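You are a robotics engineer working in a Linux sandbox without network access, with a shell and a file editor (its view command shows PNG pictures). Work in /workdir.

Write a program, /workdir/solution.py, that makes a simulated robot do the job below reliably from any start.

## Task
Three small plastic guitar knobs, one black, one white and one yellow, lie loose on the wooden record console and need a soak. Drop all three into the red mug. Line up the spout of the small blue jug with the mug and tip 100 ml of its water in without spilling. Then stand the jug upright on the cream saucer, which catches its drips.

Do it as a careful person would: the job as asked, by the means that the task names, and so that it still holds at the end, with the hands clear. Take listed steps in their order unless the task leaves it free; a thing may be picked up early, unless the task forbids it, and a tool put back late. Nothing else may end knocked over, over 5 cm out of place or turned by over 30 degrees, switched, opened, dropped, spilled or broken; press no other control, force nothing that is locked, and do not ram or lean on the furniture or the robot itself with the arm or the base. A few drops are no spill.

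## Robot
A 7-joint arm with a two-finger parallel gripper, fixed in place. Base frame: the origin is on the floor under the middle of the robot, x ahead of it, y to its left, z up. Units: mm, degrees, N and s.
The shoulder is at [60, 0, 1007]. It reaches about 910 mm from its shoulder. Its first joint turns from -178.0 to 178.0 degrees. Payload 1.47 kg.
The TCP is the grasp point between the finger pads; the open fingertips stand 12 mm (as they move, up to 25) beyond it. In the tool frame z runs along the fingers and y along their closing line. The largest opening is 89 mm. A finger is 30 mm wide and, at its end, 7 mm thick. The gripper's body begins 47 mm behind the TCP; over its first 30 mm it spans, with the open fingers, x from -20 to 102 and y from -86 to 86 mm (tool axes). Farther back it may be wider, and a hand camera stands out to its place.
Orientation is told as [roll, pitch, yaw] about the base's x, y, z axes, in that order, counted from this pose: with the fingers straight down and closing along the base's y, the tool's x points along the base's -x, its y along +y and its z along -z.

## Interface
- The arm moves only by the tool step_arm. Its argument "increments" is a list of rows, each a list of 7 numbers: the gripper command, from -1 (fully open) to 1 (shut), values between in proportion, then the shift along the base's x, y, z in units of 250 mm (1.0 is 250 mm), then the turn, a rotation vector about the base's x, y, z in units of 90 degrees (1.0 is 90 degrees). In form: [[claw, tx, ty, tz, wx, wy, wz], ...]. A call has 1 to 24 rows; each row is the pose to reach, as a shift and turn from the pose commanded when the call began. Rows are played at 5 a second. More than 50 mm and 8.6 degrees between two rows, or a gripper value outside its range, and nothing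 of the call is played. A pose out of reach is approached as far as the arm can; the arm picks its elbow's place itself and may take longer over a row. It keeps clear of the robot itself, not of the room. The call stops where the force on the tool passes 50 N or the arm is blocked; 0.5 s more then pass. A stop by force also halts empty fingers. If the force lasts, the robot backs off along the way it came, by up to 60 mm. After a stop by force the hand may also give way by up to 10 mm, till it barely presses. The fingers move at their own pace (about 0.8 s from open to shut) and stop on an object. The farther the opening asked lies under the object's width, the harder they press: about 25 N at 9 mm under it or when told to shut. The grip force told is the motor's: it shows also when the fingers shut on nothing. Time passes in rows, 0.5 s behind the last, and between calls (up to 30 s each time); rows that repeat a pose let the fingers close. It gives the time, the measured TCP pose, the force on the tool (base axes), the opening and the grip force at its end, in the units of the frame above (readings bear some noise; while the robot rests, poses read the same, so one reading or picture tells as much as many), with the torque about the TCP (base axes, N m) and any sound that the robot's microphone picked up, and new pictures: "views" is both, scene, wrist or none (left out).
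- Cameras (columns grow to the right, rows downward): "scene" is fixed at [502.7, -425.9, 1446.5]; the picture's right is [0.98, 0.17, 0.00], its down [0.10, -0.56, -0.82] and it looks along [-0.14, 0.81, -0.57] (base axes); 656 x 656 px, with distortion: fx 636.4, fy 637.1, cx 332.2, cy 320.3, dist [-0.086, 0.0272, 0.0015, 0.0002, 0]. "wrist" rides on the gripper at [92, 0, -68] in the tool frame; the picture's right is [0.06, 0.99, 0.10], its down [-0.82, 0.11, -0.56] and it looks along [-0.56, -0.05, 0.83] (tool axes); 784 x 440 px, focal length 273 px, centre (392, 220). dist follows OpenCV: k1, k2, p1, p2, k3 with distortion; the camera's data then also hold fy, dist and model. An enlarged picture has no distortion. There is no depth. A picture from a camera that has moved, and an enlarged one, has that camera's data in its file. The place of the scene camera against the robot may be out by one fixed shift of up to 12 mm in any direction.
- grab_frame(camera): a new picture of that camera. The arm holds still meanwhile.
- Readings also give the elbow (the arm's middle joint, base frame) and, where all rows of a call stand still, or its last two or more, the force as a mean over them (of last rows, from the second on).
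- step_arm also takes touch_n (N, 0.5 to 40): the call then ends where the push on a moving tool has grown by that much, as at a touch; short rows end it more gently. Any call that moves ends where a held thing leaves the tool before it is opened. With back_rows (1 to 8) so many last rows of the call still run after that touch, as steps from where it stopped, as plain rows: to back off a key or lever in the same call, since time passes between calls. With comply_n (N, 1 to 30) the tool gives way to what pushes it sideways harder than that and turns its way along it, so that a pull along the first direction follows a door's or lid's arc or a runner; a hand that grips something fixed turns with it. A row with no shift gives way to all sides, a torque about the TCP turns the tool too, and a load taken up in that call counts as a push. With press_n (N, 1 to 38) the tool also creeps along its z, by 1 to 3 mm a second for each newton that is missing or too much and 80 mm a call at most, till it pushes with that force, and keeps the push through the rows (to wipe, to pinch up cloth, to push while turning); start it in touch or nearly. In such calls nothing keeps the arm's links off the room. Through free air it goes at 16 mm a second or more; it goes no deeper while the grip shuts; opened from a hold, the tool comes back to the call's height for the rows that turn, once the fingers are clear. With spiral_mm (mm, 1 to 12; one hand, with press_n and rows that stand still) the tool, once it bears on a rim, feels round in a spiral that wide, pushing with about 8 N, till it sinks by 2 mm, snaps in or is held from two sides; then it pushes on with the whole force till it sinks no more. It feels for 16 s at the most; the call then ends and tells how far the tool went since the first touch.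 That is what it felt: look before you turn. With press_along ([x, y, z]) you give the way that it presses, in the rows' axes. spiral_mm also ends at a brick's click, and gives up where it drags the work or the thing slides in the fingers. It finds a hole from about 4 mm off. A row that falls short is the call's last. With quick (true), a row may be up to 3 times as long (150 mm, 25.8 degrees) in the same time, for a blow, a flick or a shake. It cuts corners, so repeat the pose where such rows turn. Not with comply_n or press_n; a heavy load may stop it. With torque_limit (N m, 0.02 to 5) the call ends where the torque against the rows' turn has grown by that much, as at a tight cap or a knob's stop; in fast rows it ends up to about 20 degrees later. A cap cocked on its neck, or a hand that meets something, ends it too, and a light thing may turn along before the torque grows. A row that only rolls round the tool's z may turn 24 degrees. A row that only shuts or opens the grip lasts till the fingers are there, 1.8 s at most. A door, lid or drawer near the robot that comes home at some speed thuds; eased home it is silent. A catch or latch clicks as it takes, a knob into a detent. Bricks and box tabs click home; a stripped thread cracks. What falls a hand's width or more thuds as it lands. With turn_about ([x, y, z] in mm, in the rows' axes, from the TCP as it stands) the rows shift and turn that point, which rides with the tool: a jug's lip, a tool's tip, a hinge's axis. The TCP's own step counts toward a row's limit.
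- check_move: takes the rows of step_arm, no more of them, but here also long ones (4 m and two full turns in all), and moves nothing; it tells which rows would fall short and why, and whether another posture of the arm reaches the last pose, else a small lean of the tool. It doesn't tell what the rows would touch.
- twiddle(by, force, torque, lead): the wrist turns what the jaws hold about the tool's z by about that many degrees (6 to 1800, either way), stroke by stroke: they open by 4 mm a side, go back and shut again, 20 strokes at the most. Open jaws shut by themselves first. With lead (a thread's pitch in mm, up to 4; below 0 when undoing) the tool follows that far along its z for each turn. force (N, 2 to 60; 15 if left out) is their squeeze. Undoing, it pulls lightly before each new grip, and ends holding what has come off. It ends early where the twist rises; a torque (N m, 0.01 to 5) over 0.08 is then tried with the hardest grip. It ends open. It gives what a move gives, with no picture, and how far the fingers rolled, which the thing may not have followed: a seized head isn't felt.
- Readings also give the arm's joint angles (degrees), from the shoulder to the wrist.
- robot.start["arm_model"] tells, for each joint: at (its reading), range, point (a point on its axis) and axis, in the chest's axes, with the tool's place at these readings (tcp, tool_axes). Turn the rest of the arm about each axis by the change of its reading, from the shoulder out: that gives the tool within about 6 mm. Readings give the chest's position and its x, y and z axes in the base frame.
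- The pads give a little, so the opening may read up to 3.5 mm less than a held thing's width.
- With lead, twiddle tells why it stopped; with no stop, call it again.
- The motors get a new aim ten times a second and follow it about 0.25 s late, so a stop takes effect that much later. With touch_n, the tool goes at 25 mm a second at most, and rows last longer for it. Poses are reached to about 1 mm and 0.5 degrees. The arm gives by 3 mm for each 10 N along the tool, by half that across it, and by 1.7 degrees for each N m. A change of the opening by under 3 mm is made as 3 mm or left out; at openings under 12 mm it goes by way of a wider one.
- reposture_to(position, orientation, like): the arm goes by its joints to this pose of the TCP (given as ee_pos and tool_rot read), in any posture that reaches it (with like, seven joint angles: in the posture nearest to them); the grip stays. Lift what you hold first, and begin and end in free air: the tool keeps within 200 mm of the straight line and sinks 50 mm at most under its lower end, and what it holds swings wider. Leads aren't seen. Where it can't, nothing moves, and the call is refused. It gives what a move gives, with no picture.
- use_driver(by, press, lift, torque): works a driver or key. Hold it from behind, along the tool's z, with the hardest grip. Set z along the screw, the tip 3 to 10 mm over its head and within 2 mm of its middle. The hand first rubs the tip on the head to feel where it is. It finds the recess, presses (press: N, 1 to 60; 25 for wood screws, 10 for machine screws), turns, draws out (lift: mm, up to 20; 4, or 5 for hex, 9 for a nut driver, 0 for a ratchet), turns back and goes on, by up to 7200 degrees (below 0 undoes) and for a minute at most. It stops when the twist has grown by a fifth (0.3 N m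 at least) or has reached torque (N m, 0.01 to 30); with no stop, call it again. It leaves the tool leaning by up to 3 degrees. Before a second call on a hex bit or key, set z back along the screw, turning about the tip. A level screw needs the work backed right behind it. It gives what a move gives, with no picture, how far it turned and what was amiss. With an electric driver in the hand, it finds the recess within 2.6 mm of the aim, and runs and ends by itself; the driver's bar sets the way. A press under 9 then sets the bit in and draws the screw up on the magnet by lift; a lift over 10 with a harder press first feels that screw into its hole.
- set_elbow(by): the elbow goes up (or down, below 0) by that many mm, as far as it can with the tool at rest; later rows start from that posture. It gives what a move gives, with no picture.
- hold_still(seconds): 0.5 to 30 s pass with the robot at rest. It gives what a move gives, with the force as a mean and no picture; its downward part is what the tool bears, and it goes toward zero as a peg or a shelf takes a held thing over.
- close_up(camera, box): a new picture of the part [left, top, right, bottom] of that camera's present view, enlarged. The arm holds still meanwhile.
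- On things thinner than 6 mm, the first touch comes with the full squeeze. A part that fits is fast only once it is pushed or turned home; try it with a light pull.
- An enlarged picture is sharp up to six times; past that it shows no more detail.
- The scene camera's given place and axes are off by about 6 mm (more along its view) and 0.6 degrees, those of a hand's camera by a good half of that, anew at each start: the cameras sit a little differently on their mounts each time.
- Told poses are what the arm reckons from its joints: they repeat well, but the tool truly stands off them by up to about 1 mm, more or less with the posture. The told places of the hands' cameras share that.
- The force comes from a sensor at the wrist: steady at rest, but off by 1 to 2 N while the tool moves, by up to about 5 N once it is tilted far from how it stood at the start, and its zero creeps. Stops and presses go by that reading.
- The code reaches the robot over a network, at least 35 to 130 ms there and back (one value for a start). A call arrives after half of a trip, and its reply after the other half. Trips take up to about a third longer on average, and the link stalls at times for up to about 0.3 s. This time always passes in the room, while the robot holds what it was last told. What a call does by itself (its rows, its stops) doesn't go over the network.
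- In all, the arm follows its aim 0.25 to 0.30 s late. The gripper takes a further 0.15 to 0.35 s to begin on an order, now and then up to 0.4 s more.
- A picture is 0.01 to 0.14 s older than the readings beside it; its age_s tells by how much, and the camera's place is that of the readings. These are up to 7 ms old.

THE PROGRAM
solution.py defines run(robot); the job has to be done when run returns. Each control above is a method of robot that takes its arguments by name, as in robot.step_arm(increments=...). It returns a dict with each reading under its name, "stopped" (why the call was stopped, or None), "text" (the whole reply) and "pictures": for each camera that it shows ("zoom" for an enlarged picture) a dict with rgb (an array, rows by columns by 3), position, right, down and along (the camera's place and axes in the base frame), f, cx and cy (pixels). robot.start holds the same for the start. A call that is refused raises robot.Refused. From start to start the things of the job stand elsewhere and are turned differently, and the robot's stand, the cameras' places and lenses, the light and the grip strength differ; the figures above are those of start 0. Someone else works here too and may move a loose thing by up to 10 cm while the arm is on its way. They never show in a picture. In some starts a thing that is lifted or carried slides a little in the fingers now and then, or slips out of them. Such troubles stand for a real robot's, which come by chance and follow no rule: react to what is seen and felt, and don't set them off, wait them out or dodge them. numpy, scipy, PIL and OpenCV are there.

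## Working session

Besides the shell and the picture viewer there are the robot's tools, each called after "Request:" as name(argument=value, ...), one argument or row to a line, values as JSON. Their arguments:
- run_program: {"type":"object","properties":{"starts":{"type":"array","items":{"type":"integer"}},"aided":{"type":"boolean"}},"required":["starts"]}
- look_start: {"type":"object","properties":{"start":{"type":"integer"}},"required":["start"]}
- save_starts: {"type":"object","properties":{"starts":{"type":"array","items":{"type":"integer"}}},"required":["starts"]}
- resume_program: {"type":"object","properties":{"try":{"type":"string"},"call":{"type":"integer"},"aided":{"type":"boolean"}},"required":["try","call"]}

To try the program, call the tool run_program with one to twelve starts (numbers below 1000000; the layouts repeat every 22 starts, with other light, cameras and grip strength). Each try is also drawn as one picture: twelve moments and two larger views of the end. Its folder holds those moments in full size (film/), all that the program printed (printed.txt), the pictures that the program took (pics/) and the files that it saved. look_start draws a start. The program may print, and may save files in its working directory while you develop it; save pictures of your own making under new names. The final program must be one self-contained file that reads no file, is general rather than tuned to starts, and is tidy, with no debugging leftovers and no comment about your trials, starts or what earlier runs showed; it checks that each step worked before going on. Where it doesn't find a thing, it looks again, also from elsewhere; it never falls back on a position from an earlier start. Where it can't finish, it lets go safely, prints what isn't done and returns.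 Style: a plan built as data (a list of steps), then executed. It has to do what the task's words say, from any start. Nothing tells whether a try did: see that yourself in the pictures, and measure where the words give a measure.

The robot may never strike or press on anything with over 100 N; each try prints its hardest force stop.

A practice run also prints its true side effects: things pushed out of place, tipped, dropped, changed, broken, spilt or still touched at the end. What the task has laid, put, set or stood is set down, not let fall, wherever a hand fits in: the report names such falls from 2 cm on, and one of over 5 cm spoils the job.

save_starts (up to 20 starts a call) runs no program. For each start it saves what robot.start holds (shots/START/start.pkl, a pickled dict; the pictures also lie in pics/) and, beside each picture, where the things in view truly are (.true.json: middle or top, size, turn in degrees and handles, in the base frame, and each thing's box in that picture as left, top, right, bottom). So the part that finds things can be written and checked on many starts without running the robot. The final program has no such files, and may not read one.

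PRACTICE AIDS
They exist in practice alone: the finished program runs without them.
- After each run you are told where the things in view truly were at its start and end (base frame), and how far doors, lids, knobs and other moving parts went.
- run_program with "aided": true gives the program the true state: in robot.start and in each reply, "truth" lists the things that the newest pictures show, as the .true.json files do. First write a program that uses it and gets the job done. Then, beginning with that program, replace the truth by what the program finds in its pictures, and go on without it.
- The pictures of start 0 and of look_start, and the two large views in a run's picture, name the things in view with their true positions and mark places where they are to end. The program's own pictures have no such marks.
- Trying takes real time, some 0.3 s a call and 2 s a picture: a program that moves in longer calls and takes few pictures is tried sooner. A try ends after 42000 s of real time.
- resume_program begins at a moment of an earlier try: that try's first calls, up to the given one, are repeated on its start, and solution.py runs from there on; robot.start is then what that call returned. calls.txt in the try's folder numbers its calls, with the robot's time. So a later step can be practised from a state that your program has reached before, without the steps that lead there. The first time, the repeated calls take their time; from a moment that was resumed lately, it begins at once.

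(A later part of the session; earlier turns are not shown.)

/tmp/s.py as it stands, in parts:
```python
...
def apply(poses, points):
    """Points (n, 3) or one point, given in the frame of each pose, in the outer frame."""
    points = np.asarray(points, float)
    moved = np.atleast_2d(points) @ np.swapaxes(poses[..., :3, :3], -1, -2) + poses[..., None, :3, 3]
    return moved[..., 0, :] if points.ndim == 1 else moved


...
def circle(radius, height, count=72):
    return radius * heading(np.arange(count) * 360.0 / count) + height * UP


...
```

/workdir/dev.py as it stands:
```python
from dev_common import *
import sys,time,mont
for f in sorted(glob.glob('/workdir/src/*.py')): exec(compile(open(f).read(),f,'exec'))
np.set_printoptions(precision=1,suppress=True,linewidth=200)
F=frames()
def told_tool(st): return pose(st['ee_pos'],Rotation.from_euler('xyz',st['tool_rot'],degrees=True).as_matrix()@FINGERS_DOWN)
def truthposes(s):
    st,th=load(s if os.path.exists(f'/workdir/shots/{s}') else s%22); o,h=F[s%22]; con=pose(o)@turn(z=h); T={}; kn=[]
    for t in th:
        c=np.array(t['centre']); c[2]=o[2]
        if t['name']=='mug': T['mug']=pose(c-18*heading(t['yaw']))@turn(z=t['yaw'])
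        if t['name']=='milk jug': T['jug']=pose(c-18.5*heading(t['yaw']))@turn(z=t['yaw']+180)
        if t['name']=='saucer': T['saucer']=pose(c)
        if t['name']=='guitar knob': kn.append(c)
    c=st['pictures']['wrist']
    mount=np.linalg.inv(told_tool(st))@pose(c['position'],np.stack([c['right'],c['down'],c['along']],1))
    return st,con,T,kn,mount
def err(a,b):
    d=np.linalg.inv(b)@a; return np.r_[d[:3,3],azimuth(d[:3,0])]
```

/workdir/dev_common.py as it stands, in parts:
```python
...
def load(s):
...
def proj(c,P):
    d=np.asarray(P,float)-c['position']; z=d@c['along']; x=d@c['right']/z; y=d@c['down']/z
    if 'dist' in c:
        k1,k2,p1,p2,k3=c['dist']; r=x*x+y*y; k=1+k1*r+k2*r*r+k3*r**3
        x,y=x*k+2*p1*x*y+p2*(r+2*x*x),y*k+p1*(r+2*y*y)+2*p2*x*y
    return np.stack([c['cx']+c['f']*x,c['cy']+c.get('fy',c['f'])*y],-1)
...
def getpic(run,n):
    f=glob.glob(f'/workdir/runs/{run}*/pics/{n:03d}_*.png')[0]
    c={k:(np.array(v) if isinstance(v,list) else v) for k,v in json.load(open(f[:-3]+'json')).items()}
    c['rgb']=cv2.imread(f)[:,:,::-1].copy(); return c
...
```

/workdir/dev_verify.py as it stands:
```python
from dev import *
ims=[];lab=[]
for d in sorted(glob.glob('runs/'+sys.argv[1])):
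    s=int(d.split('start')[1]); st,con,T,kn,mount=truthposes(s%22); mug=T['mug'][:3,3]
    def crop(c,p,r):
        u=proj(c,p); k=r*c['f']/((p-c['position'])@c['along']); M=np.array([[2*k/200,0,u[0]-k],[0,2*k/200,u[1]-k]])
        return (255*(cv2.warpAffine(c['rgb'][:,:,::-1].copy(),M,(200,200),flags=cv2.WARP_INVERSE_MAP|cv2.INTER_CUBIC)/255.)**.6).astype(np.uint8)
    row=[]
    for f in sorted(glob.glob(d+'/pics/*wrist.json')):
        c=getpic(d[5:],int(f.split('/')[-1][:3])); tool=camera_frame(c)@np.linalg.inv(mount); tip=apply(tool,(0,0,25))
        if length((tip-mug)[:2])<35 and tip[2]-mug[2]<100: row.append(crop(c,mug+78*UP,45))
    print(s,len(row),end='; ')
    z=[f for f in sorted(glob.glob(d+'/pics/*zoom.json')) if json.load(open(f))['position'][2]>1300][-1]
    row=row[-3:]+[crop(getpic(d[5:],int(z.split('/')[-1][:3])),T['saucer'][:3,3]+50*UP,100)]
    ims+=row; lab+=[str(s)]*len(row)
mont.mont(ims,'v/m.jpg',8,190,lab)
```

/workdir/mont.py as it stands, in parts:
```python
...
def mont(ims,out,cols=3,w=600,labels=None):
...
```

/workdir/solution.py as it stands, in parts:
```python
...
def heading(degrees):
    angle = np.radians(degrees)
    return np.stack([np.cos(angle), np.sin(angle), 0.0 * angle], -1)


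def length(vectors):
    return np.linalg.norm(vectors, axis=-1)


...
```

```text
start 322: the program ran to its end; ended at 194 s after 118 calls; force stops 0; side effects: none; picture: runs/042_start322/film.png
truly, at the start (base frame, mm): guitar knob middle [335.0, 354.0, 773.0], turned 97.0 degrees; mug middle [424.0, 591.0, 814.0], turned -34.0 degrees; guitar knob middle [326.0, 559.0, 773.0], turned 108.0 degrees; guitar knob middle [230.0, 380.0, 773.0], turned 20.0 degrees; milk jug middle [403.0, 267.0, 816.0], turned -23.0 degrees; saucer middle [596.0, 488.0, 776.0], turned -133.0 degrees; record washer vacuum switch middle [-21.0, 529.0, 832.0], turned to -0.0 degrees (shut 0.0, open 50.0); record washer pump button middle [-66.0, 585.0, 839.0], slid to -0.0 (shut 0.0, open 3.0); record washer felt lips middle [241.0, 580.0, 929.0], slid to -0.0 (shut 0.0, open 4.0); record washer platter middle [95.0, 694.0, 909.0], turned to -0.0 degrees (shut 0.0, open 360.0)
truly, at the end (base frame, mm): mug middle [424.0, 591.0, 814.0], turned -34.0 degrees; milk jug middle [605.0, 472.0, 822.0], turned -60.0 degrees; saucer middle [596.0, 488.0, 776.0], turned -133.0 degrees; record washer felt lips middle [241.0, 580.0, 929.0], slid to -0.0 (shut 0.0, open 4.0); record washer suction arm middle [279.0, 624.0, 936.0], turned to 0.0 degrees (shut 0.0, open 50.0); mixer phono mute button middle [569.0, 233.0, 825.0], slid to -0.0 (shut 0.0, open 3.0); mixer phono fader middle [501.0, 147.0, 829.0], slid to 0.0 (shut 0.0, open 70.0); mixer phono pan knob middle [600.0, 262.0, 831.0], turned to 135.0 degrees (shut 0.0, open 270.0); mixer phono tone knob middle [629.0, 295.0, 831.0], turned to 135.0 degrees (shut 0.0, open 270.0); mixer tape mute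 button middle [608.0, 199.0, 825.0], slid to -0.0 (shut 0.0, open 3.0); mixer tape fader middle [540.0, 113.0, 829.0], slid to 0.0 (shut 0.0, open 70.0); mixer phono gain knob middle [658.0, 328.0, 831.0], turned to 135.0 degrees (shut 0.0, open 270.0); mixer tape pan knob middle [640.0, 227.0, 831.0], turned to 135.0 degrees (shut 0.0, open 270.0); mixer tape tone knob middle [668.0, 261.0, 831.0], turned to 135.0 degrees (shut 0.0, open 270.0); mixer tape gain knob middle [697.0, 294.0, 831.0], turned to 135.0 degrees (shut 0.0, open 270.0); mixer synth mute button middle [648.0, 165.0, 825.0], slid to -0.0 (shut 0.0, open 3.0)
truly, parts that move: record washer vacuum switch turns from 0 (shut) to 50 (open) degrees: -0 at the start, -0 to -0 on the way, -0 at the end; record washer pump button slides from 0 (shut) to 3 (open) mm: -0 at the start, -0 to -0 on the way, -0 at the end; record washer felt lips slides from 0 (shut) to 4 (open) mm: -0 at the start, -0 to -0 on the way, -0 at the end; record washer platter turns from 0 (shut) to 360 (open) degrees: -0 at the start, -0 to -0 on the way, -0 at the end; mixer phono mute button slides from 0 (shut) to 3 (open) mm: -0 at the start, -0 to -0 on the way, -0 at the end; record washer suction arm turns from 0 (shut) to 50 (open) degrees: 0 at the start, 0 to 0 on the way, 0 at the end; mixer phono fader slides from 0 (shut) to 70 (open) mm: 0 at the start, 0 to 0 on the way, 0 at the end; mixer phono pan knob turns from 0 (shut) to 270 (open) degrees: 135 at the start, 135 to 135 on the way, 135 at the end
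The jug held 143 ml; 99 ml were poured.

start 323: the program ran to its end; ended at 177 s after 115 calls; force stops 0; side effects: none; picture: runs/042_start323/film.png
truly, at the start (base frame, mm): guitar knob middle [382.0, 156.0, 777.0], turned 104.0 degrees; mug middle [446.0, 406.0, 817.0], turned 99.0 degrees; guitar knob middle [276.0, 289.0, 777.0], turned 36.0 degrees; guitar knob middle [403.0, 278.0, 777.0], turned 138.0 degrees; milk jug middle [565.0, 232.0, 820.0], turned 130.0 degrees; saucer middle [642.0, 456.0, 780.0], turned 159.0 degrees; record washer felt lips middle [356.0, 519.0, 932.0], slid to -0.0 (shut 0.0, open 4.0); record washer suction arm middle [400.0, 556.0, 939.0], turned to 0.0 degrees (shut 0.0, open 50.0); mixer phono mute button middle [622.0, 123.0, 828.0], slid to -0.0 (shut 0.0, open 3.0); mixer phono fader middle [540.0, 49.0, 833.0], slid to 0.0 (shut 0.0, open 70.0); mixer phono pan knob middle [657.0, 146.0, 835.0], turned to 135.0 degrees (shut 0.0, open 270.0); mixer phono tone knob middle [691.0, 174.0, 835.0], turned to 135.0 degrees (shut 0.0, open 270.0); mixer tape mute button middle [655.0, 83.0, 828.0], slid to -0.0 (shut 0.0, open 3.0); mixer phono gain knob middle [725.0, 202.0, 835.0], turned to 135.0 degrees (shut 0.0, open 270.0); mixer tape fader middle [573.0, 9.0, 833.0], slid to 0.0 (shut 0.0, open 70.0); mixer tape pan knob middle [690.0, 106.0, 835.0], turned to 135.0 degrees (shut 0.0, open 270.0)
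truly, at the end (base frame, mm): mug middle [446.0, 406.0, 817.0], turned 99.0 degrees; milk jug middle [611.0, 460.0, 826.0], turned -168.0 degrees; saucer middle [642.0, 456.0, 780.0], turned 159.0 degrees; record washer felt lips middle [356.0, 519.0, 932.0], slid to -0.0 (shut 0.0, open 4.0); record washer suction arm middle [400.0, 556.0, 939.0], turned to 0.0 degrees (shut 0.0, open 50.0); mixer phono mute button middle [622.0, 123.0, 828.0], slid to -0.0 (shut 0.0, open 3.0); mixer phono pan knob middle [657.0, 146.0, 835.0], turned to 135.0 degrees (shut 0.0, open 270.0); mixer phono tone knob middle [691.0, 174.0, 835.0], turned to 135.0 degrees (shut 0.0, open 270.0); mixer tape mute button middle [655.0, 83.0, 828.0], slid to -0.0 (shut 0.0, open 3.0); mixer phono gain knob middle [725.0, 202.0, 835.0], turned to 135.0 degrees (shut 0.0, open 270.0); mixer tape pan knob middle [690.0, 106.0, 835.0], turned to 135.0 degrees (shut 0.0, open 270.0); mixer tape tone knob middle [724.0, 134.0, 835.0], turned to 135.0 degrees (shut 0.0, open 270.0); mixer tape gain knob middle [758.0, 162.0, 835.0], turned to 135.0 degrees (shut 0.0, open 270.0); mixer synth mute button middle [688.0, 43.0, 828.0], slid to -0.0 (shut 0.0, open 3.0); mixer synth pan knob middle [723.0, 66.0, 835.0], turned to 135.0 degrees (shut 0.0, open 270.0); mixer synth tone knob middle [757.0, 94.0, 835.0], turned to 135.0 degrees (shut 0.0, open 270.0)
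truly, parts that move: record washer felt lips slides from 0 (shut) to 4 (open) mm: -0 at the start, -0 to -0 on the way, -0 at the end; record washer suction arm turns from 0 (shut) to 50 (open) degrees: 0 at the start, 0 to 0 on the way, 0 at the end; mixer phono mute button slides from 0 (shut) to 3 (open) mm: -0 at the start, -0 to -0 on the way, -0 at the end; mixer phono fader slides from 0 (shut) to 70 (open) mm: 0 at the start, 0 to 0 on the way, 0 at the end; mixer phono pan knob turns from 0 (shut) to 270 (open) degrees: 135 at the start, 135 to 135 on the way, 135 at the end; mixer phono tone knob turns from 0 (shut) to 270 (open) degrees: 135 at the start, 135 to 135 on the way, 135 at the end; mixer tape mute button slides from 0 (shut) to 3 (open) mm: -0 at the start, -0 to -0 on the way, -0 at the end; mixer phono gain knob turns from 0 (shut) to 270 (open) degrees: 135 at the start, 135 to 135 on the way, 135 at the end
The jug held 137 ml; 97 ml were poured.

start 324: the program ran to its end; ended at 201 s after 120 calls; force stops 0; side effects: none; picture: runs/042_start324/film.png
truly, at the start (base frame, mm): guitar knob middle [548.0, 283.0, 765.0], turned 127.0 degrees; mug middle [638.0, 342.0, 806.0], turned 172.0 degrees; guitar knob middle [518.0, 399.0, 765.0], turned 110.0 degrees; guitar knob middle [355.0, 243.0, 765.0], turned -69.0 degrees; milk jug middle [530.0, 107.0, 808.0], turned -168.0 degrees; saucer middle [715.0, 177.0, 768.0], turned 164.0 degrees; record washer felt lips middle [534.0, 473.0, 921.0], slid to -0.0 (shut 0.0, open 4.0); record washer suction arm middle [591.0, 474.0, 927.0], turned to 0.0 degrees (shut 0.0, open 50.0); record washer platter middle [521.0, 658.0, 901.0], turned to -0.0 degrees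 (shut 0.0, open 360.0); record washer vacuum switch middle [320.0, 635.0, 824.0], turned to -0.0 degrees (shut 0.0, open 50.0); record washer middle [521.0, 638.0, 864.0], turned -89.0 degrees; disc case middle [744.0, 510.0, 1341.0], turned -89.0 degrees
truly, at the end (base frame, mm): mug middle [725.0, 341.0, 806.0], turned 171.0 degrees; milk jug middle [708.0, 193.0, 814.0], turned 110.0 degrees; saucer middle [715.0, 177.0, 768.0], turned 164.0 degrees; record washer felt lips middle [534.0, 473.0, 921.0], slid to -0.0 (shut 0.0, open 4.0); record washer suction arm middle [591.0, 474.0, 927.0], turned to 0.0 degrees (shut 0.0, open 50.0); mixer phono mute button middle [494.0, -2.0, 816.0], slid to -0.0 (shut 0.0, open 3.0); mixer phono fader middle [384.0, -9.0, 821.0], slid to 0.0 (shut 0.0, open 70.0); mixer phono pan knob middle [536.0, -7.0, 823.0], turned to 135.0 degrees (shut 0.0, open 270.0); mixer phono tone knob middle [580.0, -6.0, 823.0], turned to 135.0 degrees (shut 0.0, open 270.0); mixer tape mute button middle [495.0, -54.0, 816.0], slid to -0.0 (shut 0.0, open 3.0); mixer tape fader middle [385.0, -61.0, 821.0], slid to 0.0 (shut 0.0, open 70.0); mixer phono gain knob middle [624.0, -5.0, 823.0], turned to 135.0 degrees (shut 0.0, open 270.0); mixer tape pan knob middle [537.0, -59.0, 823.0], turned to 135.0 degrees (shut 0.0, open 270.0); mixer tape tone knob middle [581.0, -58.0, 823.0], turned to 135.0 degrees (shut 0.0, open 270.0); mixer tape gain knob middle [625.0, -57.0, 823.0], turned to 135.0 degrees (shut 0.0, open 270.0); mixer synth mute button middle [496.0, -106.0, 816.0], slid to -0.0 (shut 0.0, open 3.0)
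truly, parts that move: record washer felt lips slides from 0 (shut) to 4 (open) mm: -0 at the start, -0 to -0 on the way, -0 at the end; record washer suction arm turns from 0 (shut) to 50 (open) degrees: 0 at the start, 0 to 0 on the way, 0 at the end; record washer platter turns from 0 (shut) to 360 (open) degrees: -0 at the start, -0 to -0 on the way, -0 at the end; record washer vacuum switch turns from 0 (shut) to 50 (open) degrees: -0 at the start, -0 to -0 on the way, -0 at the end; mixer phono mute button slides from 0 (shut) to 3 (open) mm: -0 at the start, -0 to -0 on the way, -0 at the end; mixer phono fader slides from 0 (shut) to 70 (open) mm: 0 at the start, 0 to 0 on the way, 0 at the end; mixer phono pan knob turns from 0 (shut) to 270 (open) degrees: 135 at the start, 135 to 135 on the way, 135 at the end; mixer phono tone knob turns from 0 (shut) to 270 (open) degrees: 135 at the start, 135 to 135 on the way, 135 at the end
The jug held 144 ml; 99 ml were poured.

start 325: the program ran to its end; ended at 186 s after 118 calls; force stops 0; side effects: none; picture: runs/042_start325/film.png
truly, at the start (base frame, mm): guitar knob middle [490.0, 276.0, 760.0], turned -49.0 degrees; mug middle [341.0, 440.0, 801.0], turned -123.0 degrees; guitar knob middle [454.0, 471.0, 760.0], turned -146.0 degrees; guitar knob middle [199.0, 342.0, 760.0], turned -99.0 degrees; milk jug middle [390.0, 336.0, 804.0], turned -19.0 degrees; saucer middle [636.0, 440.0, 764.0], turned 140.0 degrees; record washer felt lips middle [256.0, 559.0, 916.0], slid to -0.0 (shut 0.0, open 4.0); record washer suction arm middle [299.0, 596.0, 923.0], turned to 0.0 degrees (shut 0.0, open 50.0); record washer platter middle [126.0, 690.0, 896.0], turned to -0.0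 degrees (shut 0.0, open 360.0); mixer phono fader middle [456.0, 94.0, 817.0], slid to 0.0 (shut 0.0, open 70.0); mixer phono mute button middle [535.0, 171.0, 812.0], slid to -0.0 (shut 0.0, open 3.0); record washer middle [139.0, 675.0, 860.0], turned -48.0 degrees; record washer vacuum switch middle [-12.0, 542.0, 820.0], turned to -0.0 degrees (shut 0.0, open 50.0); mixer phono pan knob middle [570.0, 195.0, 819.0], turned to 135.0 degrees (shut 0.0, open 270.0); mixer phono tone knob middle [602.0, 224.0, 819.0], turned to 135.0 degrees (shut 0.0, open 270.0)
truly, at the end (base frame, mm): mug middle [341.0, 440.0, 801.0], turned -123.0 degrees; milk jug middle [640.0, 423.0, 810.0], turned -80.0 degrees; saucer middle [636.0, 440.0, 764.0], turned 140.0 degrees; record washer felt lips middle [256.0, 559.0, 916.0], slid to -0.0 (shut 0.0, open 4.0); record washer suction arm middle [299.0, 596.0, 923.0], turned to 0.0 degrees (shut 0.0, open 50.0); mixer phono mute button middle [535.0, 171.0, 812.0], slid to -0.0 (shut 0.0, open 3.0); mixer phono fader middle [456.0, 94.0, 817.0], slid to 0.0 (shut 0.0, open 70.0); mixer phono pan knob middle [570.0, 195.0, 819.0], turned to 135.0 degrees (shut 0.0, open 270.0); mixer phono tone knob middle [602.0, 224.0, 819.0], turned to 135.0 degrees (shut 0.0, open 270.0); mixer phono gain knob middle [635.0, 254.0, 819.0], turned to 135.0 degrees (shut 0.0, open 270.0); mixer tape mute button middle [569.0, 132.0, 812.0], slid to -0.0 (shut 0.0, open 3.0); mixer tape fader middle [490.0, 55.0, 817.0], slid to 0.0 (shut 0.0, open 70.0); mixer tape pan knob middle [604.0, 156.0, 819.0], turned to 135.0 degrees (shut 0.0, open 270.0); mixer tape tone knob middle [637.0, 185.0, 819.0], turned to 135.0 degrees (shut 0.0, open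 270.0); mixer tape gain knob middle [670.0, 215.0, 819.0], turned to 135.0 degrees (shut 0.0, open 270.0); mixer synth mute button middle [604.0, 93.0, 812.0], slid to -0.0 (shut 0.0, open 3.0)
truly, parts that move: record washer felt lips slides from 0 (shut) to 4 (open) mm: -0 at the start, -0 to -0 on the way, -0 at the end; record washer suction arm turns from 0 (shut) to 50 (open) degrees: 0 at the start, 0 to 0 on the way, 0 at the end; record washer platter turns from 0 (shut) to 360 (open) degrees: -0 at the start, -0 to -0 on the way, -0 at the end; mixer phono fader slides from 0 (shut) to 70 (open) mm: 0 at the start, 0 to 0 on the way, 0 at the end; mixer phono mute button slides from 0 (shut) to 3 (open) mm: -0 at the start, -0 to -0 on the way, -0 at the end; record washer vacuum switch turns from 0 (shut) to 50 (open) degrees: -0 at the start, -0 to -0 on the way, -0 at the end; mixer phono pan knob turns from 0 (shut) to 270 (open) degrees: 135 at the start, 135 to 135 on the way, 135 at the end; mixer phono tone knob turns from 0 (shut) to 270 (open) degrees: 135 at the start, 135 to 135 on the way, 135 at the end
The jug held 143 ml; 101 ml were poured.

start 326: the program ran to its end; ended at 182 s after 119 calls; force stops 0; side effects: none; picture: runs/042_start326/film.png
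truly, at the start (base frame, mm): guitar knob middle [381.0, 105.0, 758.0], turned -93.0 degrees; mug middle [673.0, 92.0, 798.0], turned 13.0 degrees; guitar knob middle [466.0, 92.0, 758.0], turned 82.0 degrees; guitar knob middle [437.0, 135.0, 758.0], turned -109.0 degrees; milk jug middle [470.0, -132.0, 800.0], turned -172.0 degrees; saucer middle [730.0, -30.0, 760.0], turned 102.0 degrees; mixer phono fader middle [437.0, -263.0, 813.0], slid to 0.0 (shut 0.0, open 70.0); mixer phono mute button middle [547.0, -255.0, 809.0], slid to -0.0 (shut 0.0, open 3.0); mixer phono pan knob middle [589.0, -259.0, 815.0], turned to 135.0 degrees (shut 0.0, open 270.0); mixer tape fader middle [438.0, -315.0, 813.0], slid to 0.0 (shut 0.0, open 70.0); mixer tape mute button middle [548.0, -307.0, 809.0], slid to -0.0 (shut 0.0, open 3.0); mixer phono tone knob middle [633.0, -258.0, 815.0], turned to 135.0 degrees (shut 0.0, open 270.0); mixer tape pan knob middle [590.0, -311.0, 815.0], turned to 135.0 degrees (shut 0.0, open 270.0); record washer felt lips middle [585.0, 221.0, 913.0], slid to -0.0 (shut 0.0, open 4.0); mixer phono gain knob middle [677.0, -257.0, 815.0], turned to 135.0 degrees (shut 0.0, open 270.0); mixer synth fader middle [439.0, -367.0, 813.0], slid to 0.0 (shut 0.0, open 70.0)
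truly, at the end (base frame, mm): mug middle [673.0, 92.0, 798.0], turned 13.0 degrees; milk jug middle [733.0, -48.0, 807.0], turned -79.0 degrees; saucer middle [730.0, -30.0, 760.0], turned 102.0 degrees; record washer felt lips middle [585.0, 221.0, 913.0], slid to -0.0 (shut 0.0, open 4.0); record washer suction arm middle [642.0, 222.0, 920.0], turned to 0.0 degrees (shut 0.0, open 50.0); mixer phono mute button middle [547.0, -255.0, 809.0], slid to -0.0 (shut 0.0, open 3.0); mixer phono pan knob middle [589.0, -259.0, 815.0], turned to 135.0 degrees (shut 0.0, open 270.0); mixer phono fader middle [437.0, -263.0, 813.0], slid to 0.0 (shut 0.0, open 70.0); mixer phono tone knob middle [633.0, -258.0, 815.0], turned to 135.0 degrees (shut 0.0, open 270.0); mixer phono gain knob middle [677.0, -257.0, 815.0], turned to 135.0 degrees (shut 0.0, open 270.0); mixer tape mute button middle [548.0, -307.0, 809.0], slid to -0.0 (shut 0.0, open 3.0); mixer tape pan knob middle [590.0, -311.0, 815.0], turned to 135.0 degrees (shut 0.0, open 270.0); mixer tape fader middle [438.0, -315.0, 813.0], slid to 0.0 (shut 0.0, open 70.0); mixer tape tone knob middle [634.0, -310.0, 815.0], turned to 135.0 degrees (shut 0.0, open 270.0); mixer tape gain knob middle [678.0, -309.0, 815.0], turned to 135.0 degrees (shut 0.0, open 270.0); mixer synth mute button middle [549.0, -359.0, 809.0], slid to -0.0 (shut 0.0, open 3.0)
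truly, parts that move: mixer phono fader slides from 0 (shut) to 70 (open) mm: 0 at the start, 0 to 0 on the way, 0 at the end; mixer phono mute button slides from 0 (shut) to 3 (open) mm: -0 at the start, -0 to -0 on the way, -0 at the end; mixer phono pan knob turns from 0 (shut) to 270 (open) degrees: 135 at the start, 135 to 135 on the way, 135 at the end; mixer tape fader slides from 0 (shut) to 70 (open) mm: 0 at the start, 0 to 0 on the way, 0 at the end; mixer tape mute button slides from 0 (shut) to 3 (open) mm: -0 at the start, -0 to -0 on the way, -0 at the end; mixer phono tone knob turns from 0 (shut) to 270 (open) degrees: 135 at the start, 135 to 135 on the way, 135 at the end; mixer tape pan knob turns from 0 (shut) to 270 (open) degrees: 135 at the start, 135 to 135 on the way, 135 at the end; record washer felt lips slides from 0 (shut) to 4 (open) mm: -0 at the start, -0 to -0 on the way, -0 at the end
The jug held 145 ml; 99 ml were poured.

start 327: the program ran to its end; ended at 191 s after 129 calls; force stops 0; side effects: none; picture: runs/042_start327/film.png
truly, at the start (base frame, mm): guitar knob middle [206.0, -238.0, 766.0], turned -5.0 degrees; mug middle [387.0, -379.0, 807.0], turned -10.0 degrees; guitar knob middle [324.0, -165.0, 766.0], turned 89.0 degrees; guitar knob middle [302.0, -432.0, 766.0], turned -21.0 degrees; milk jug middle [183.0, -393.0, 810.0], turned -131.0 degrees; saucer middle [414.0, -625.0, 770.0], turned 99.0 degrees; record washer felt lips middle [496.0, -267.0, 922.0], slid to -0.0 (shut 0.0, open 4.0); record washer suction arm middle [535.0, -309.0, 929.0], turned to 0.0 degrees (shut 0.0, open 50.0); disc case middle [662.0, -401.0, 1342.0], turned -138.0 degrees; record washer platter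 middle [627.0, -135.0, 902.0], turned to -0.0 degrees (shut 0.0, open 360.0); disc case middle [678.0, -384.0, 1342.0], turned -138.0 degrees; disc case middle [686.0, -375.0, 1342.0], turned -138.0 degrees; record washer vacuum switch middle [477.0, 0.0, 826.0], turned to -0.0 degrees (shut 0.0, open 50.0)
truly, at the end (base frame, mm): mug middle [387.0, -379.0, 807.0], turned -10.0 degrees; milk jug middle [395.0, -625.0, 816.0], turned 179.0 degrees; saucer middle [414.0, -625.0, 770.0], turned 99.0 degrees; record washer felt lips middle [496.0, -267.0, 922.0], slid to -0.0 (shut 0.0, open 4.0); record washer suction arm middle [535.0, -309.0, 929.0], turned to 0.0 degrees (shut 0.0, open 50.0); mixer phono mute button middle [112.0, -549.0, 818.0], slid to -0.0 (shut 0.0, open 3.0); mixer phono fader middle [34.0, -471.0, 823.0], slid to 0.0 (shut 0.0, open 70.0); mixer phono pan knob middle [136.0, -584.0, 825.0], turned to 135.0 degrees (shut 0.0, open 270.0); mixer phono tone knob middle [166.0, -617.0, 825.0], turned to 135.0 degrees (shut 0.0, open 270.0); mixer phono gain knob middle [195.0, -649.0, 825.0], turned to 135.0 degrees (shut 0.0, open 270.0); mixer tape mute button middle [73.0, -584.0, 818.0], slid to -0.0 (shut 0.0, open 3.0); mixer tape fader middle [-4.0, -506.0, 823.0], slid to 0.0 (shut 0.0, open 70.0); mixer tape pan knob middle [97.0, -619.0, 825.0], turned to 135.0 degrees (shut 0.0, open 270.0); mixer tape tone knob middle [127.0, -652.0, 825.0], turned to 135.0 degrees (shut 0.0, open 270.0); mixer tape gain knob middle [156.0, -684.0, 825.0], turned to 135.0 degrees (shut 0.0, open 270.0); record washer platter middle [627.0, -135.0, 902.0], turned to -0.0 degrees (shut 0.0, open 360.0)
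truly, parts that move: record washer felt lips slides from 0 (shut) to 4 (open) mm: -0 at the start, -0 to -0 on the way, -0 at the end; record washer suction arm turns from 0 (shut) to 50 (open) degrees: 0 at the start, 0 to 0 on the way, 0 at the end; record washer platter turns from 0 (shut) to 360 (open) degrees: -0 at the start, -0 to -0 on the way, -0 at the end; record washer vacuum switch turns from 0 (shut) to 50 (open) degrees: -0 at the start, -0 to -0 on the way, -0 at the end; mixer phono mute button slides from 0 (shut) to 3 (open) mm: -0 at the start, -0 to -0 on the way, -0 at the end; mixer phono fader slides from 0 (shut) to 70 (open) mm: 0 at the start, 0 to 0 on the way, 0 at the end; mixer phono pan knob turns from 0 (shut) to 270 (open) degrees: 135 at the start, 135 to 135 on the way, 135 at the end; mixer phono tone knob turns from 0 (shut) to 270 (open) degrees: 135 at the start, 135 to 135 on the way, 135 at the end
Trying to drop the black knob into the mug: the black knob isn't between the fingers.
The jug held 145 ml; 99 ml were poured.

start 328: the program ran to its end; ended at 187 s after 117 calls; force stops 0; side effects: none; picture: runs/042_start328/film.png
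truly, at the start (base frame, mm): guitar knob middle [358.0, 132.0, 768.0], turned -18.0 degrees; mug middle [595.0, 413.0, 809.0], turned -159.0 degrees; guitar knob middle [391.0, 235.0, 768.0], turned -115.0 degrees; guitar knob middle [361.0, 354.0, 768.0], turned -93.0 degrees; milk jug middle [558.0, 166.0, 811.0], turned -23.0 degrees; saucer middle [801.0, 250.0, 771.0], turned -122.0 degrees; record washer felt lips middle [361.0, 448.0, 924.0], slid to -0.0 (shut 0.0, open 4.0); mixer phono fader middle [543.0, -23.0, 824.0], slid to 0.0 (shut 0.0, open 70.0)
truly, at the end (base frame, mm): mug middle [595.0, 413.0, 809.0], turned -159.0 degrees; milk jug middle [776.0, 234.0, 817.0], turned -125.0 degrees; saucer middle [801.0, 250.0, 771.0], turned -122.0 degrees; record washer felt lips middle [361.0, 448.0, 924.0], slid to -0.0 (shut 0.0, open 4.0); record washer suction arm middle [405.0, 484.0, 930.0], turned to 0.0 degrees (shut 0.0, open 50.0); mixer phono mute button middle [625.0, 51.0, 819.0], slid to -0.0 (shut 0.0, open 3.0); mixer phono fader middle [543.0, -23.0, 824.0], slid to 0.0 (shut 0.0, open 70.0); mixer phono pan knob middle [661.0, 73.0, 826.0], turned to 135.0 degrees (shut 0.0, open 270.0); mixer phono tone knob middle [695.0, 101.0, 826.0], turned to 135.0 degrees (shut 0.0, open 270.0); mixer tape mute button middle [658.0, 10.0, 819.0], slid to -0.0 (shut 0.0, open 3.0); mixer phono gain knob middle [729.0, 129.0, 826.0], turned to 135.0 degrees (shut 0.0, open 270.0); mixer tape fader middle [576.0, -63.0, 824.0], slid to 0.0 (shut 0.0, open 70.0); mixer tape pan knob middle [694.0, 33.0, 826.0], turned to 135.0 degrees (shut 0.0, open 270.0); mixer tape tone knob middle [728.0, 61.0, 826.0], turned to 135.0 degrees (shut 0.0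, open 270.0); mixer tape gain knob middle [762.0, 89.0, 826.0], turned to 135.0 degrees (shut 0.0, open 270.0); mixer synth mute button middle [691.0, -30.0, 819.0], slid to -0.0 (shut 0.0, open 3.0)
truly, parts that move: record washer felt lips slides from 0 (shut) to 4 (open) mm: -0 at the start, -0 to -0 on the way, -0 at the end; mixer phono fader slides from 0 (shut) to 70 (open) mm: 0 at the start, 0 to 0 on the way, 0 at the end; record washer suction arm turns from 0 (shut) to 50 (open) degrees: 0 at the start, 0 to 0 on the way, 0 at the end; mixer phono mute button slides from 0 (shut) to 3 (open) mm: -0 at the start, -0 to -0 on the way, -0 at the end; mixer phono pan knob turns from 0 (shut) to 270 (open) degrees: 135 at the start, 135 to 135 on the way, 135 at the end; mixer phono tone knob turns from 0 (shut) to 270 (open) degrees: 135 at the start, 135 to 135 on the way, 135 at the end; mixer phono gain knob turns from 0 (shut) to 270 (open) degrees: 135 at the start, 135 to 135 on the way, 135 at the end; mixer tape mute button slides from 0 (shut) to 3 (open) mm: -0 at the start, -0 to -0 on the way, -0 at the end
The jug held 129 ml; 102 ml were poured.

start 329: the program ran to its end; ended at 196 s after 119 calls; force stops 0; side effects: none; picture: runs/042_start329/film.png
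truly, at the start (base frame, mm): guitar knob middle [251.0, 275.0, 766.0], turned -127.0 degrees; mug middle [316.0, 501.0, 807.0], turned -131.0 degrees; guitar knob middle [196.0, 347.0, 766.0], turned 173.0 degrees; guitar knob middle [354.0, 422.0, 766.0], turned 56.0 degrees; milk jug middle [328.0, 217.0, 809.0], turned 128.0 degrees; saucer middle [582.0, 553.0, 769.0], turned -170.0 degrees; record washer felt lips middle [233.0, 588.0, 922.0], slid to -0.0 (shut 0.0, open 4.0); record washer suction arm middle [274.0, 627.0, 928.0], turned to 0.0 degrees (shut 0.0, open 50.0); mixer phono pan knob middle [560.0, 236.0, 824.0], turned to 135.0 degrees (shut 0.0, open 270.0); mixer phono mute button middle [526.0, 211.0, 817.0], slid to -0.0 (shut 0.0, open 3.0); mixer phono tone knob middle [592.0, 266.0, 824.0], turned to 135.0 degrees (shut 0.0, open 270.0); mixer phono fader middle [450.0, 131.0, 822.0], slid to 0.0 (shut 0.0, open 70.0); mixer phono gain knob middle [623.0, 297.0, 824.0], turned to 135.0 degrees (shut 0.0, open 270.0); mixer tape mute button middle [562.0, 173.0, 817.0], slid to -0.0 (shut 0.0, open 3.0); mixer tape pan knob middle [596.0, 199.0, 824.0], turned to 135.0 degrees (shut 0.0, open 270.0); mixer tape tone knob middle [627.0, 229.0, 824.0], turned to 135.0 degrees (shut 0.0, open 270.0)
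truly, at the end (base frame, mm): mug middle [316.0, 501.0, 807.0], turned -131.0 degrees; milk jug middle [579.0, 528.0, 815.0], turned -92.0 degrees; saucer middle [582.0, 553.0, 769.0], turned -170.0 degrees; record washer felt lips middle [233.0, 588.0, 922.0], slid to -0.0 (shut 0.0, open 4.0); record washer suction arm middle [274.0, 627.0, 928.0], turned to 0.0 degrees (shut 0.0, open 50.0); mixer phono mute button middle [526.0, 211.0, 817.0], slid to -0.0 (shut 0.0, open 3.0); mixer phono fader middle [450.0, 131.0, 822.0], slid to 0.0 (shut 0.0, open 70.0); mixer phono pan knob middle [560.0, 236.0, 824.0], turned to 135.0 degrees (shut 0.0, open 270.0); mixer phono tone knob middle [592.0, 266.0, 824.0], turned to 135.0 degrees (shut 0.0, open 270.0); mixer tape mute button middle [562.0, 173.0, 817.0], slid to -0.0 (shut 0.0, open 3.0); mixer tape fader middle [486.0, 94.0, 822.0], slid to 0.0 (shut 0.0, open 70.0); mixer phono gain knob middle [623.0, 297.0, 824.0], turned to 135.0 degrees (shut 0.0, open 270.0); mixer tape pan knob middle [596.0, 199.0, 824.0], turned to 135.0 degrees (shut 0.0, open 270.0); mixer tape tone knob middle [627.0, 229.0, 824.0], turned to 135.0 degrees (shut 0.0, open 270.0); mixer tape gain knob middle [659.0, 259.0, 824.0], turned to 135.0 degrees (shut 0.0, open 270.0); mixer synth mute button middle [598.0, 136.0, 817.0], slid to -0.0 (shut 0.0, open 3.0)
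truly, parts that move: record washer felt lips slides from 0 (shut) to 4 (open) mm: -0 at the start, -0 to -0 on the way, -0 at the end; record washer suction arm turns from 0 (shut) to 50 (open) degrees: 0 at the start, 0 to 0 on the way, 0 at the end; mixer phono pan knob turns from 0 (shut) to 270 (open) degrees: 135 at the start, 135 to 135 on the way, 135 at the end; mixer phono mute button slides from 0 (shut) to 3 (open) mm: -0 at the start, -0 to -0 on the way, -0 at the end; mixer phono tone knob turns from 0 (shut) to 270 (open) degrees: 135 at the start, 135 to 135 on the way, 135 at the end; mixer phono fader slides from 0 (shut) to 70 (open) mm: 0 at the start, 0 to 0 on the way, 0 at the end; mixer phono gain knob turns from 0 (shut) to 270 (open) degrees: 135 at the start, 135 to 135 on the way, 135 at the end; mixer tape mute button slides from 0 (shut) to 3 (open) mm: -0 at the start, -0 to -0 on the way, -0 at the end
The jug held 136 ml; 100 ml were poured.
```

```bash
cd /workdir && sed -i 's/mont.mont(ims,.v\/m.jpg.,8,190,lab)/mont.mont(ims,"v\/m.jpg",8,150,lab)/; s/    row=\[\]/    row=[]; mug=mug+(87*(s==324),0,0)/' dev_verify.py && python dev_verify.py '042_*' && cat > t.py <<'E'
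from dev import *
ims=[];lab=[]
def piclist(run):
    C=[l.split() for l in open(f'runs/{run}/calls.txt') if l[0].isdigit()]
    P=[int(f.split('/')[-1][:3]) for f in sorted(glob.glob(f'runs/{run}/pics/*.json'))][2:]
    it=iter(P); return [(int(c[0]),c[3],next(it) if c[3] in('grab_frame','close_up') else None) for c in C]
def scenepics(run,L): return [(i,p) for i,n,p in L if n=='close_up' and getpic(run,p)['position'][2]>1300]
for run in ('041_start311','042_start319','042_start327'):
    L=piclist(run); k=[i for i,n,p in L if n=='hold_still'][0]; S=scenepics(run,L)
    print(run,[n[:4] for i,n,p in L[k-9:k]])
    for i,p in ([x for x in S if x[0]<k][-1],[x for x in S if x[0]>k][0]): ims.append(getpic(run,p)['rgb'][:,:,::-1].copy()); lab.append(f'{run[-3:]} call {i}')
run='042_start324'; S=scenepics(run,piclist(run))
for i,p in S[:4]: ims.append(getpic(run,p)['rgb'][:,:,::-1].copy()); lab.append(f'324 call {i}')
run='042_start321'; L=piclist(run); k=[i for i,n,p in L if n=='hold_still'][1]; print([n[:4] for i,n,p in L[k-9:k]])
for i,p in [[(i,p) for i,n,p in L if p and i<k][-1],[x for x in scenepics(run,L) if x[0]>k][0]]: ims.append(getpic(run,p)['rgb'][:,:,::-1].copy()); lab.append(f'321 call {i}')
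mont.mont([(255*(i/255.)**.7).astype(np.uint8) for i in ims],'v/a.jpg',4,380,lab)
E
python t.py
```

```text
319 3; 320 3; 321 3; 322 3; 323 3; 324 3; 325 3; 326 3; 327 3; 328 3; 329 3; 041_start311 ['step', 'repo', 'grab', 'clos', 'step', 'step', 'step', 'step', 'hold']
042_start319 ['repo', 'grab', 'clos', 'step', 'step', 'step', 'step', 'step', 'hold']
042_start327 ['step', 'repo', 'grab', 'clos', 'step', 'step', 'step', 'step', 'hold']
['grab', 'clos', 'clos', 'step', 'step', 'step', 'clos', 'step', 'hold']
```

View /workdir/v/m.jpg

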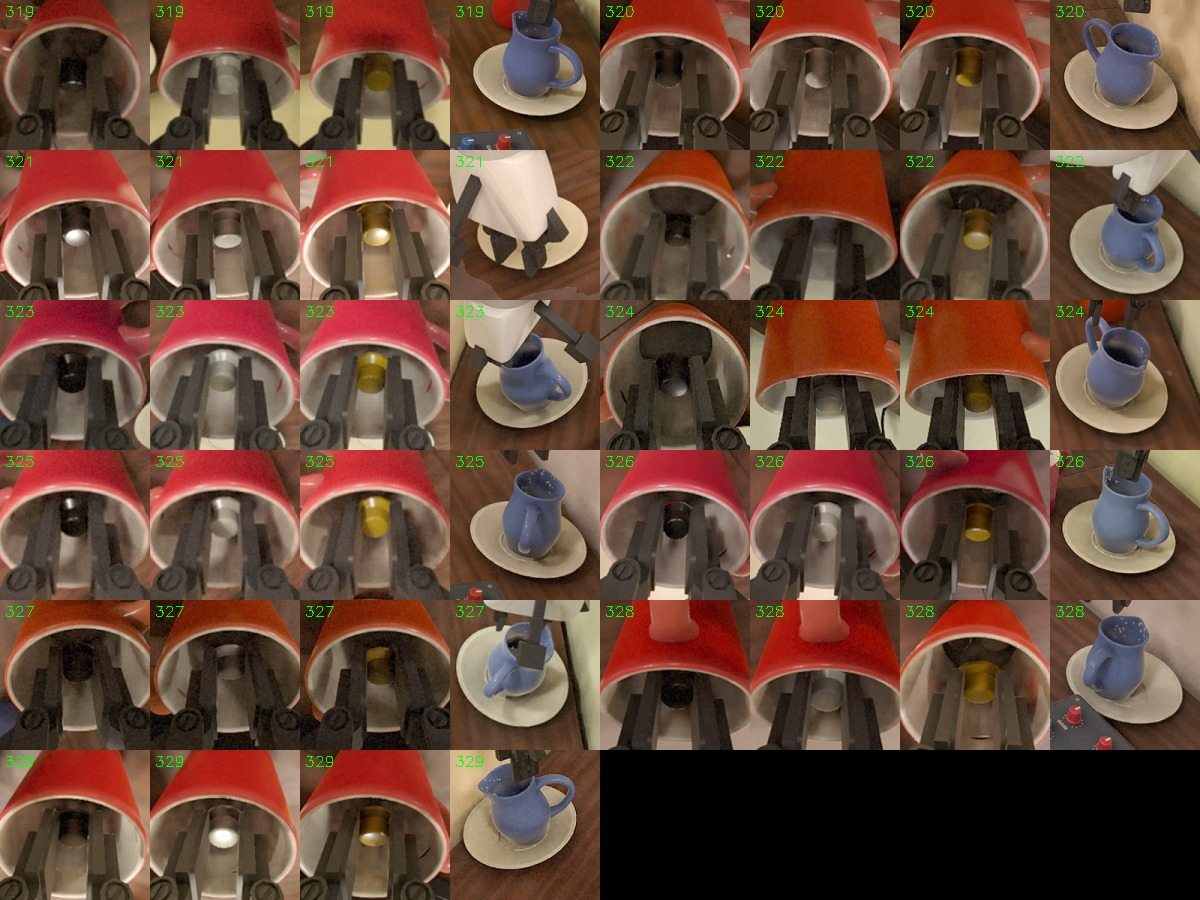

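View /workdir/v/a.jpg

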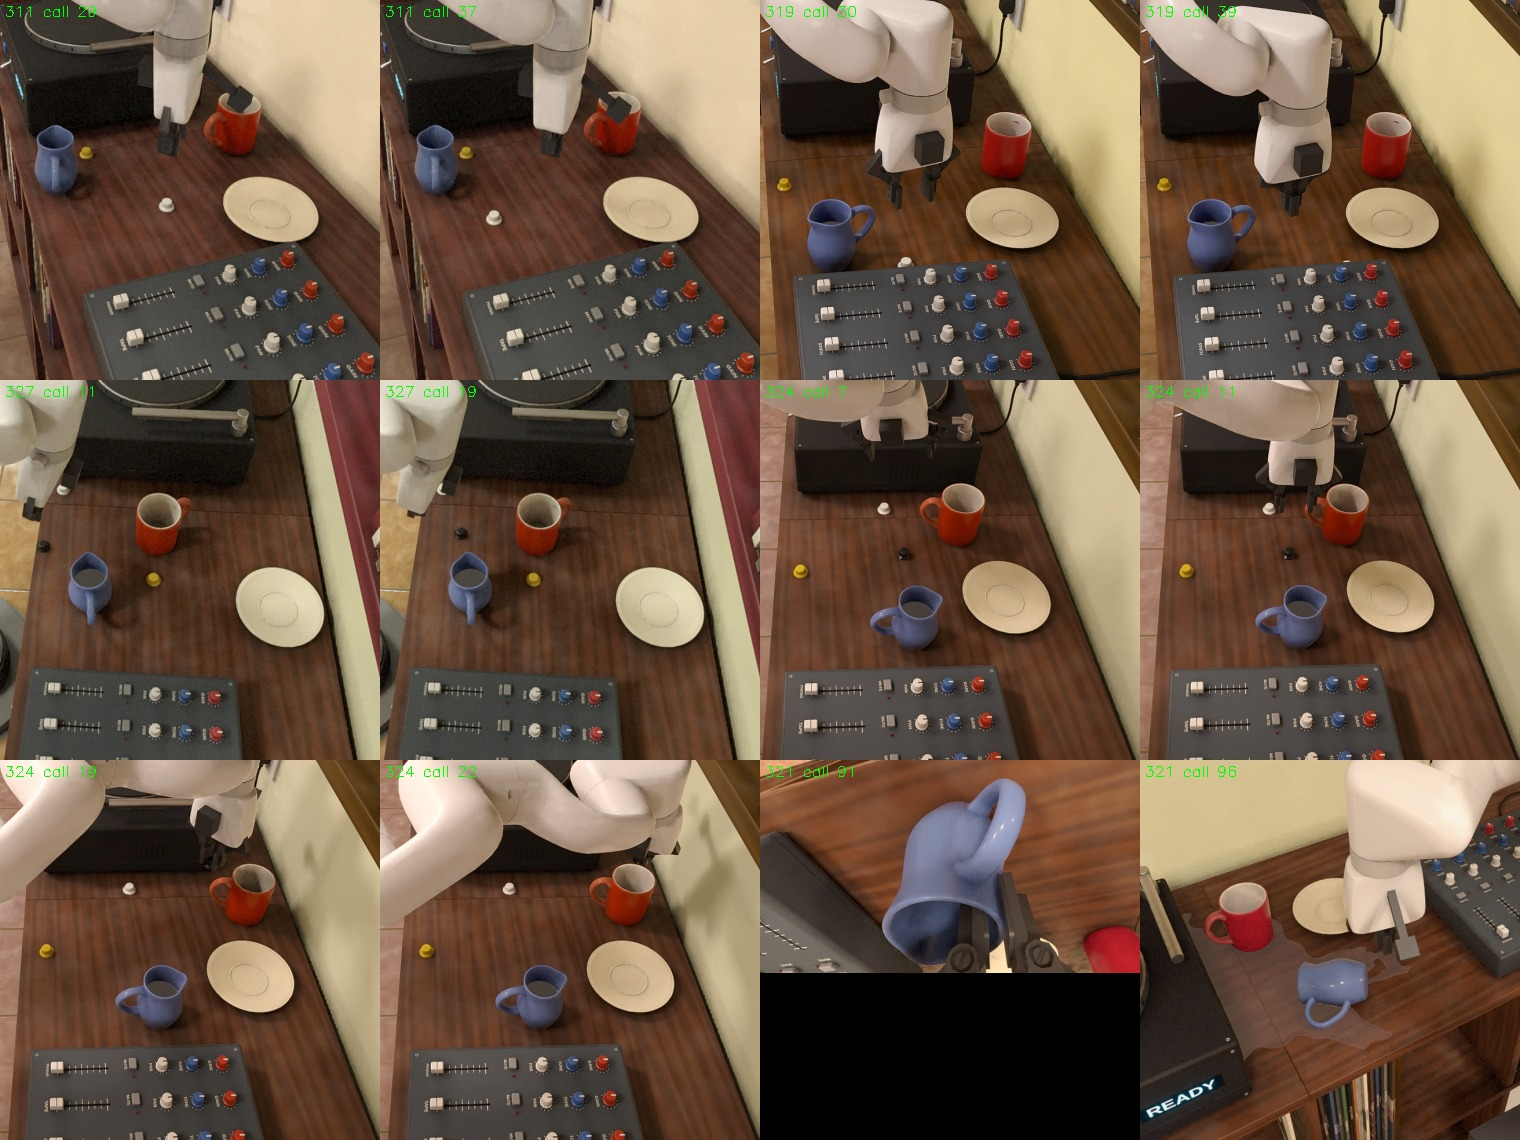

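```bash
cd /workdir && cat > t2.py <<'E'
from dev import *
run='042_start323'; st,con,T,kn,mount=truthposes(323%22)
P=[(int(f.split('/')[-1][:3]),f.split('_')[-1][:-5]) for f in sorted(glob.glob(f'runs/{run}/pics/*.json'))]
print(T['saucer'][:3,3]); ims=[];lab=[]
for n,k in P[-10:-2]:
    c=getpic(run,n); im=c['rgb'][:,:,::-1].copy()
    for u in proj(c,apply(T['saucer'],circle(74,20,36))): cv2.circle(im,tuple(int(x) for x in np.clip(u,-9999,9999)),2,(0,255,0),-1)
    print(n,k,c['position']); ims.append(im); lab.append(f'{n}{k}')
mont.mont(ims[1:7],'v/a.jpg',3,440,lab[1:7])
E
python t2.py
```

```text
[642. 456. 770.]
120 zoom [495.  439.9 942.4]
121 wrist [494.9 440.  942.5]
123 zoom [  18.5  689.7 1618.6]
126 wrist [508.8 450.1 904. ]
127 zoom [  18.5  689.7 1618.6]
131 wrist [496.1 449.2 970.7]
132 zoom [  18.5  689.7 1618.6]
135 zoom [ 553.4  488.8 1019.5]
```

View /workdir/v/a.jpg

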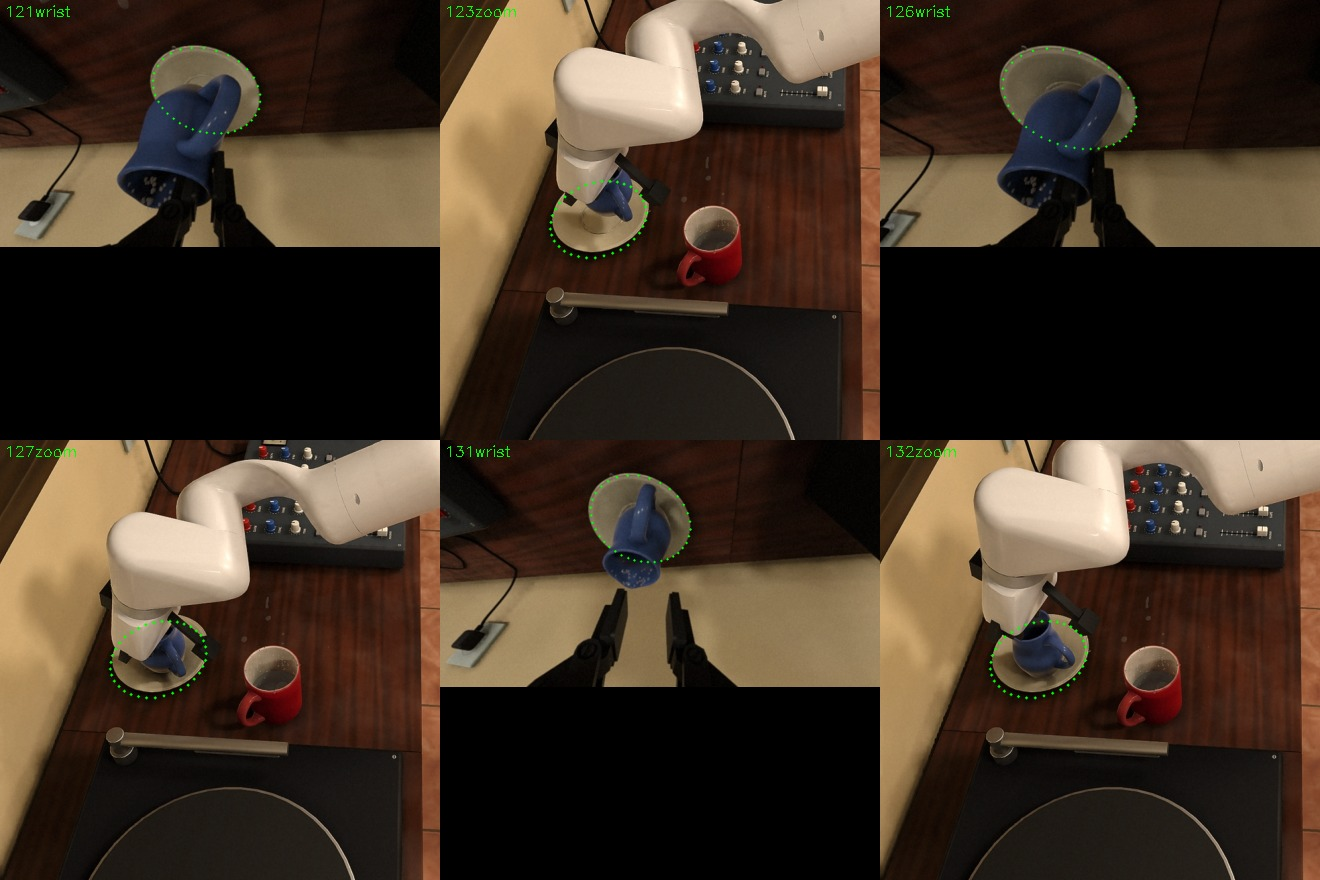

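```bash
cd /workdir && cat > t3.py <<'E'
from dev import *
for d in sorted(glob.glob('runs/03[018]_*')):
    L=pickle.load(open(d+'/log.pkl','rb')); T={}
    for n,kw,r in L:
        for t in r.get('truth',[]): T[t['name']]=t
    c=[x for n,kw,r in L for k,x in r.get('notes',[]) if k=='carry']
    if not c: continue
    j=T['milk jug']; off=length((np.array(j['centre'])-18.5*heading(j['yaw'])-T['saucer']['centre'])[:2])
    print(d[-3:],'lean',[0,5,9][c[-1][1]%3],'off',round(off),'tilt',j['tilt'],end=' | ')
E
python t3.py; echo; cmp solution.py solution_041.py && cmp solution.py runs/042_start329/solution.py && echo "final file = tested file"; grep -n -E "^import|^from|open\(|np\.load|pickle|truth" solution.py
```

```text
220 lean 5 off 5 tilt 0 | 221 lean 0 off 1 tilt 0 | 222 lean 0 off 0 tilt 0 | 223 lean 0 off 1 tilt 0 | 224 lean 0 off 0 tilt 0 | 225 lean 9 off 14 tilt 0 | 227 lean 0 off 1 tilt 0 | 226 lean 0 off 1 tilt 0 | 228 lean 0 off 1 tilt 0 | 229 lean 0 off 0 tilt 0 | 230 lean 5 off 8 tilt 0 | 231 lean 0 off 1 tilt 0 | 232 lean 0 off 1 tilt 0 | 233 lean 0 off 0 tilt 0 | 234 lean 0 off 1 tilt 0 | 306 lean 9 off 13 tilt 0 | 
final file = tested file
5:import contextlib
6:import copy
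7:import itertools
8:from collections import namedtuple
10:import cv2
11:import numpy as np
12:from scipy import ndimage
13:from scipy.interpolate import PchipInterpolator
14:from scipy.optimize import least_squares
15:from scipy.sparse.csgraph import dijkstra
16:from scipy.spatial import KDTree
17:from scipy.spatial.transform import Rotation
```

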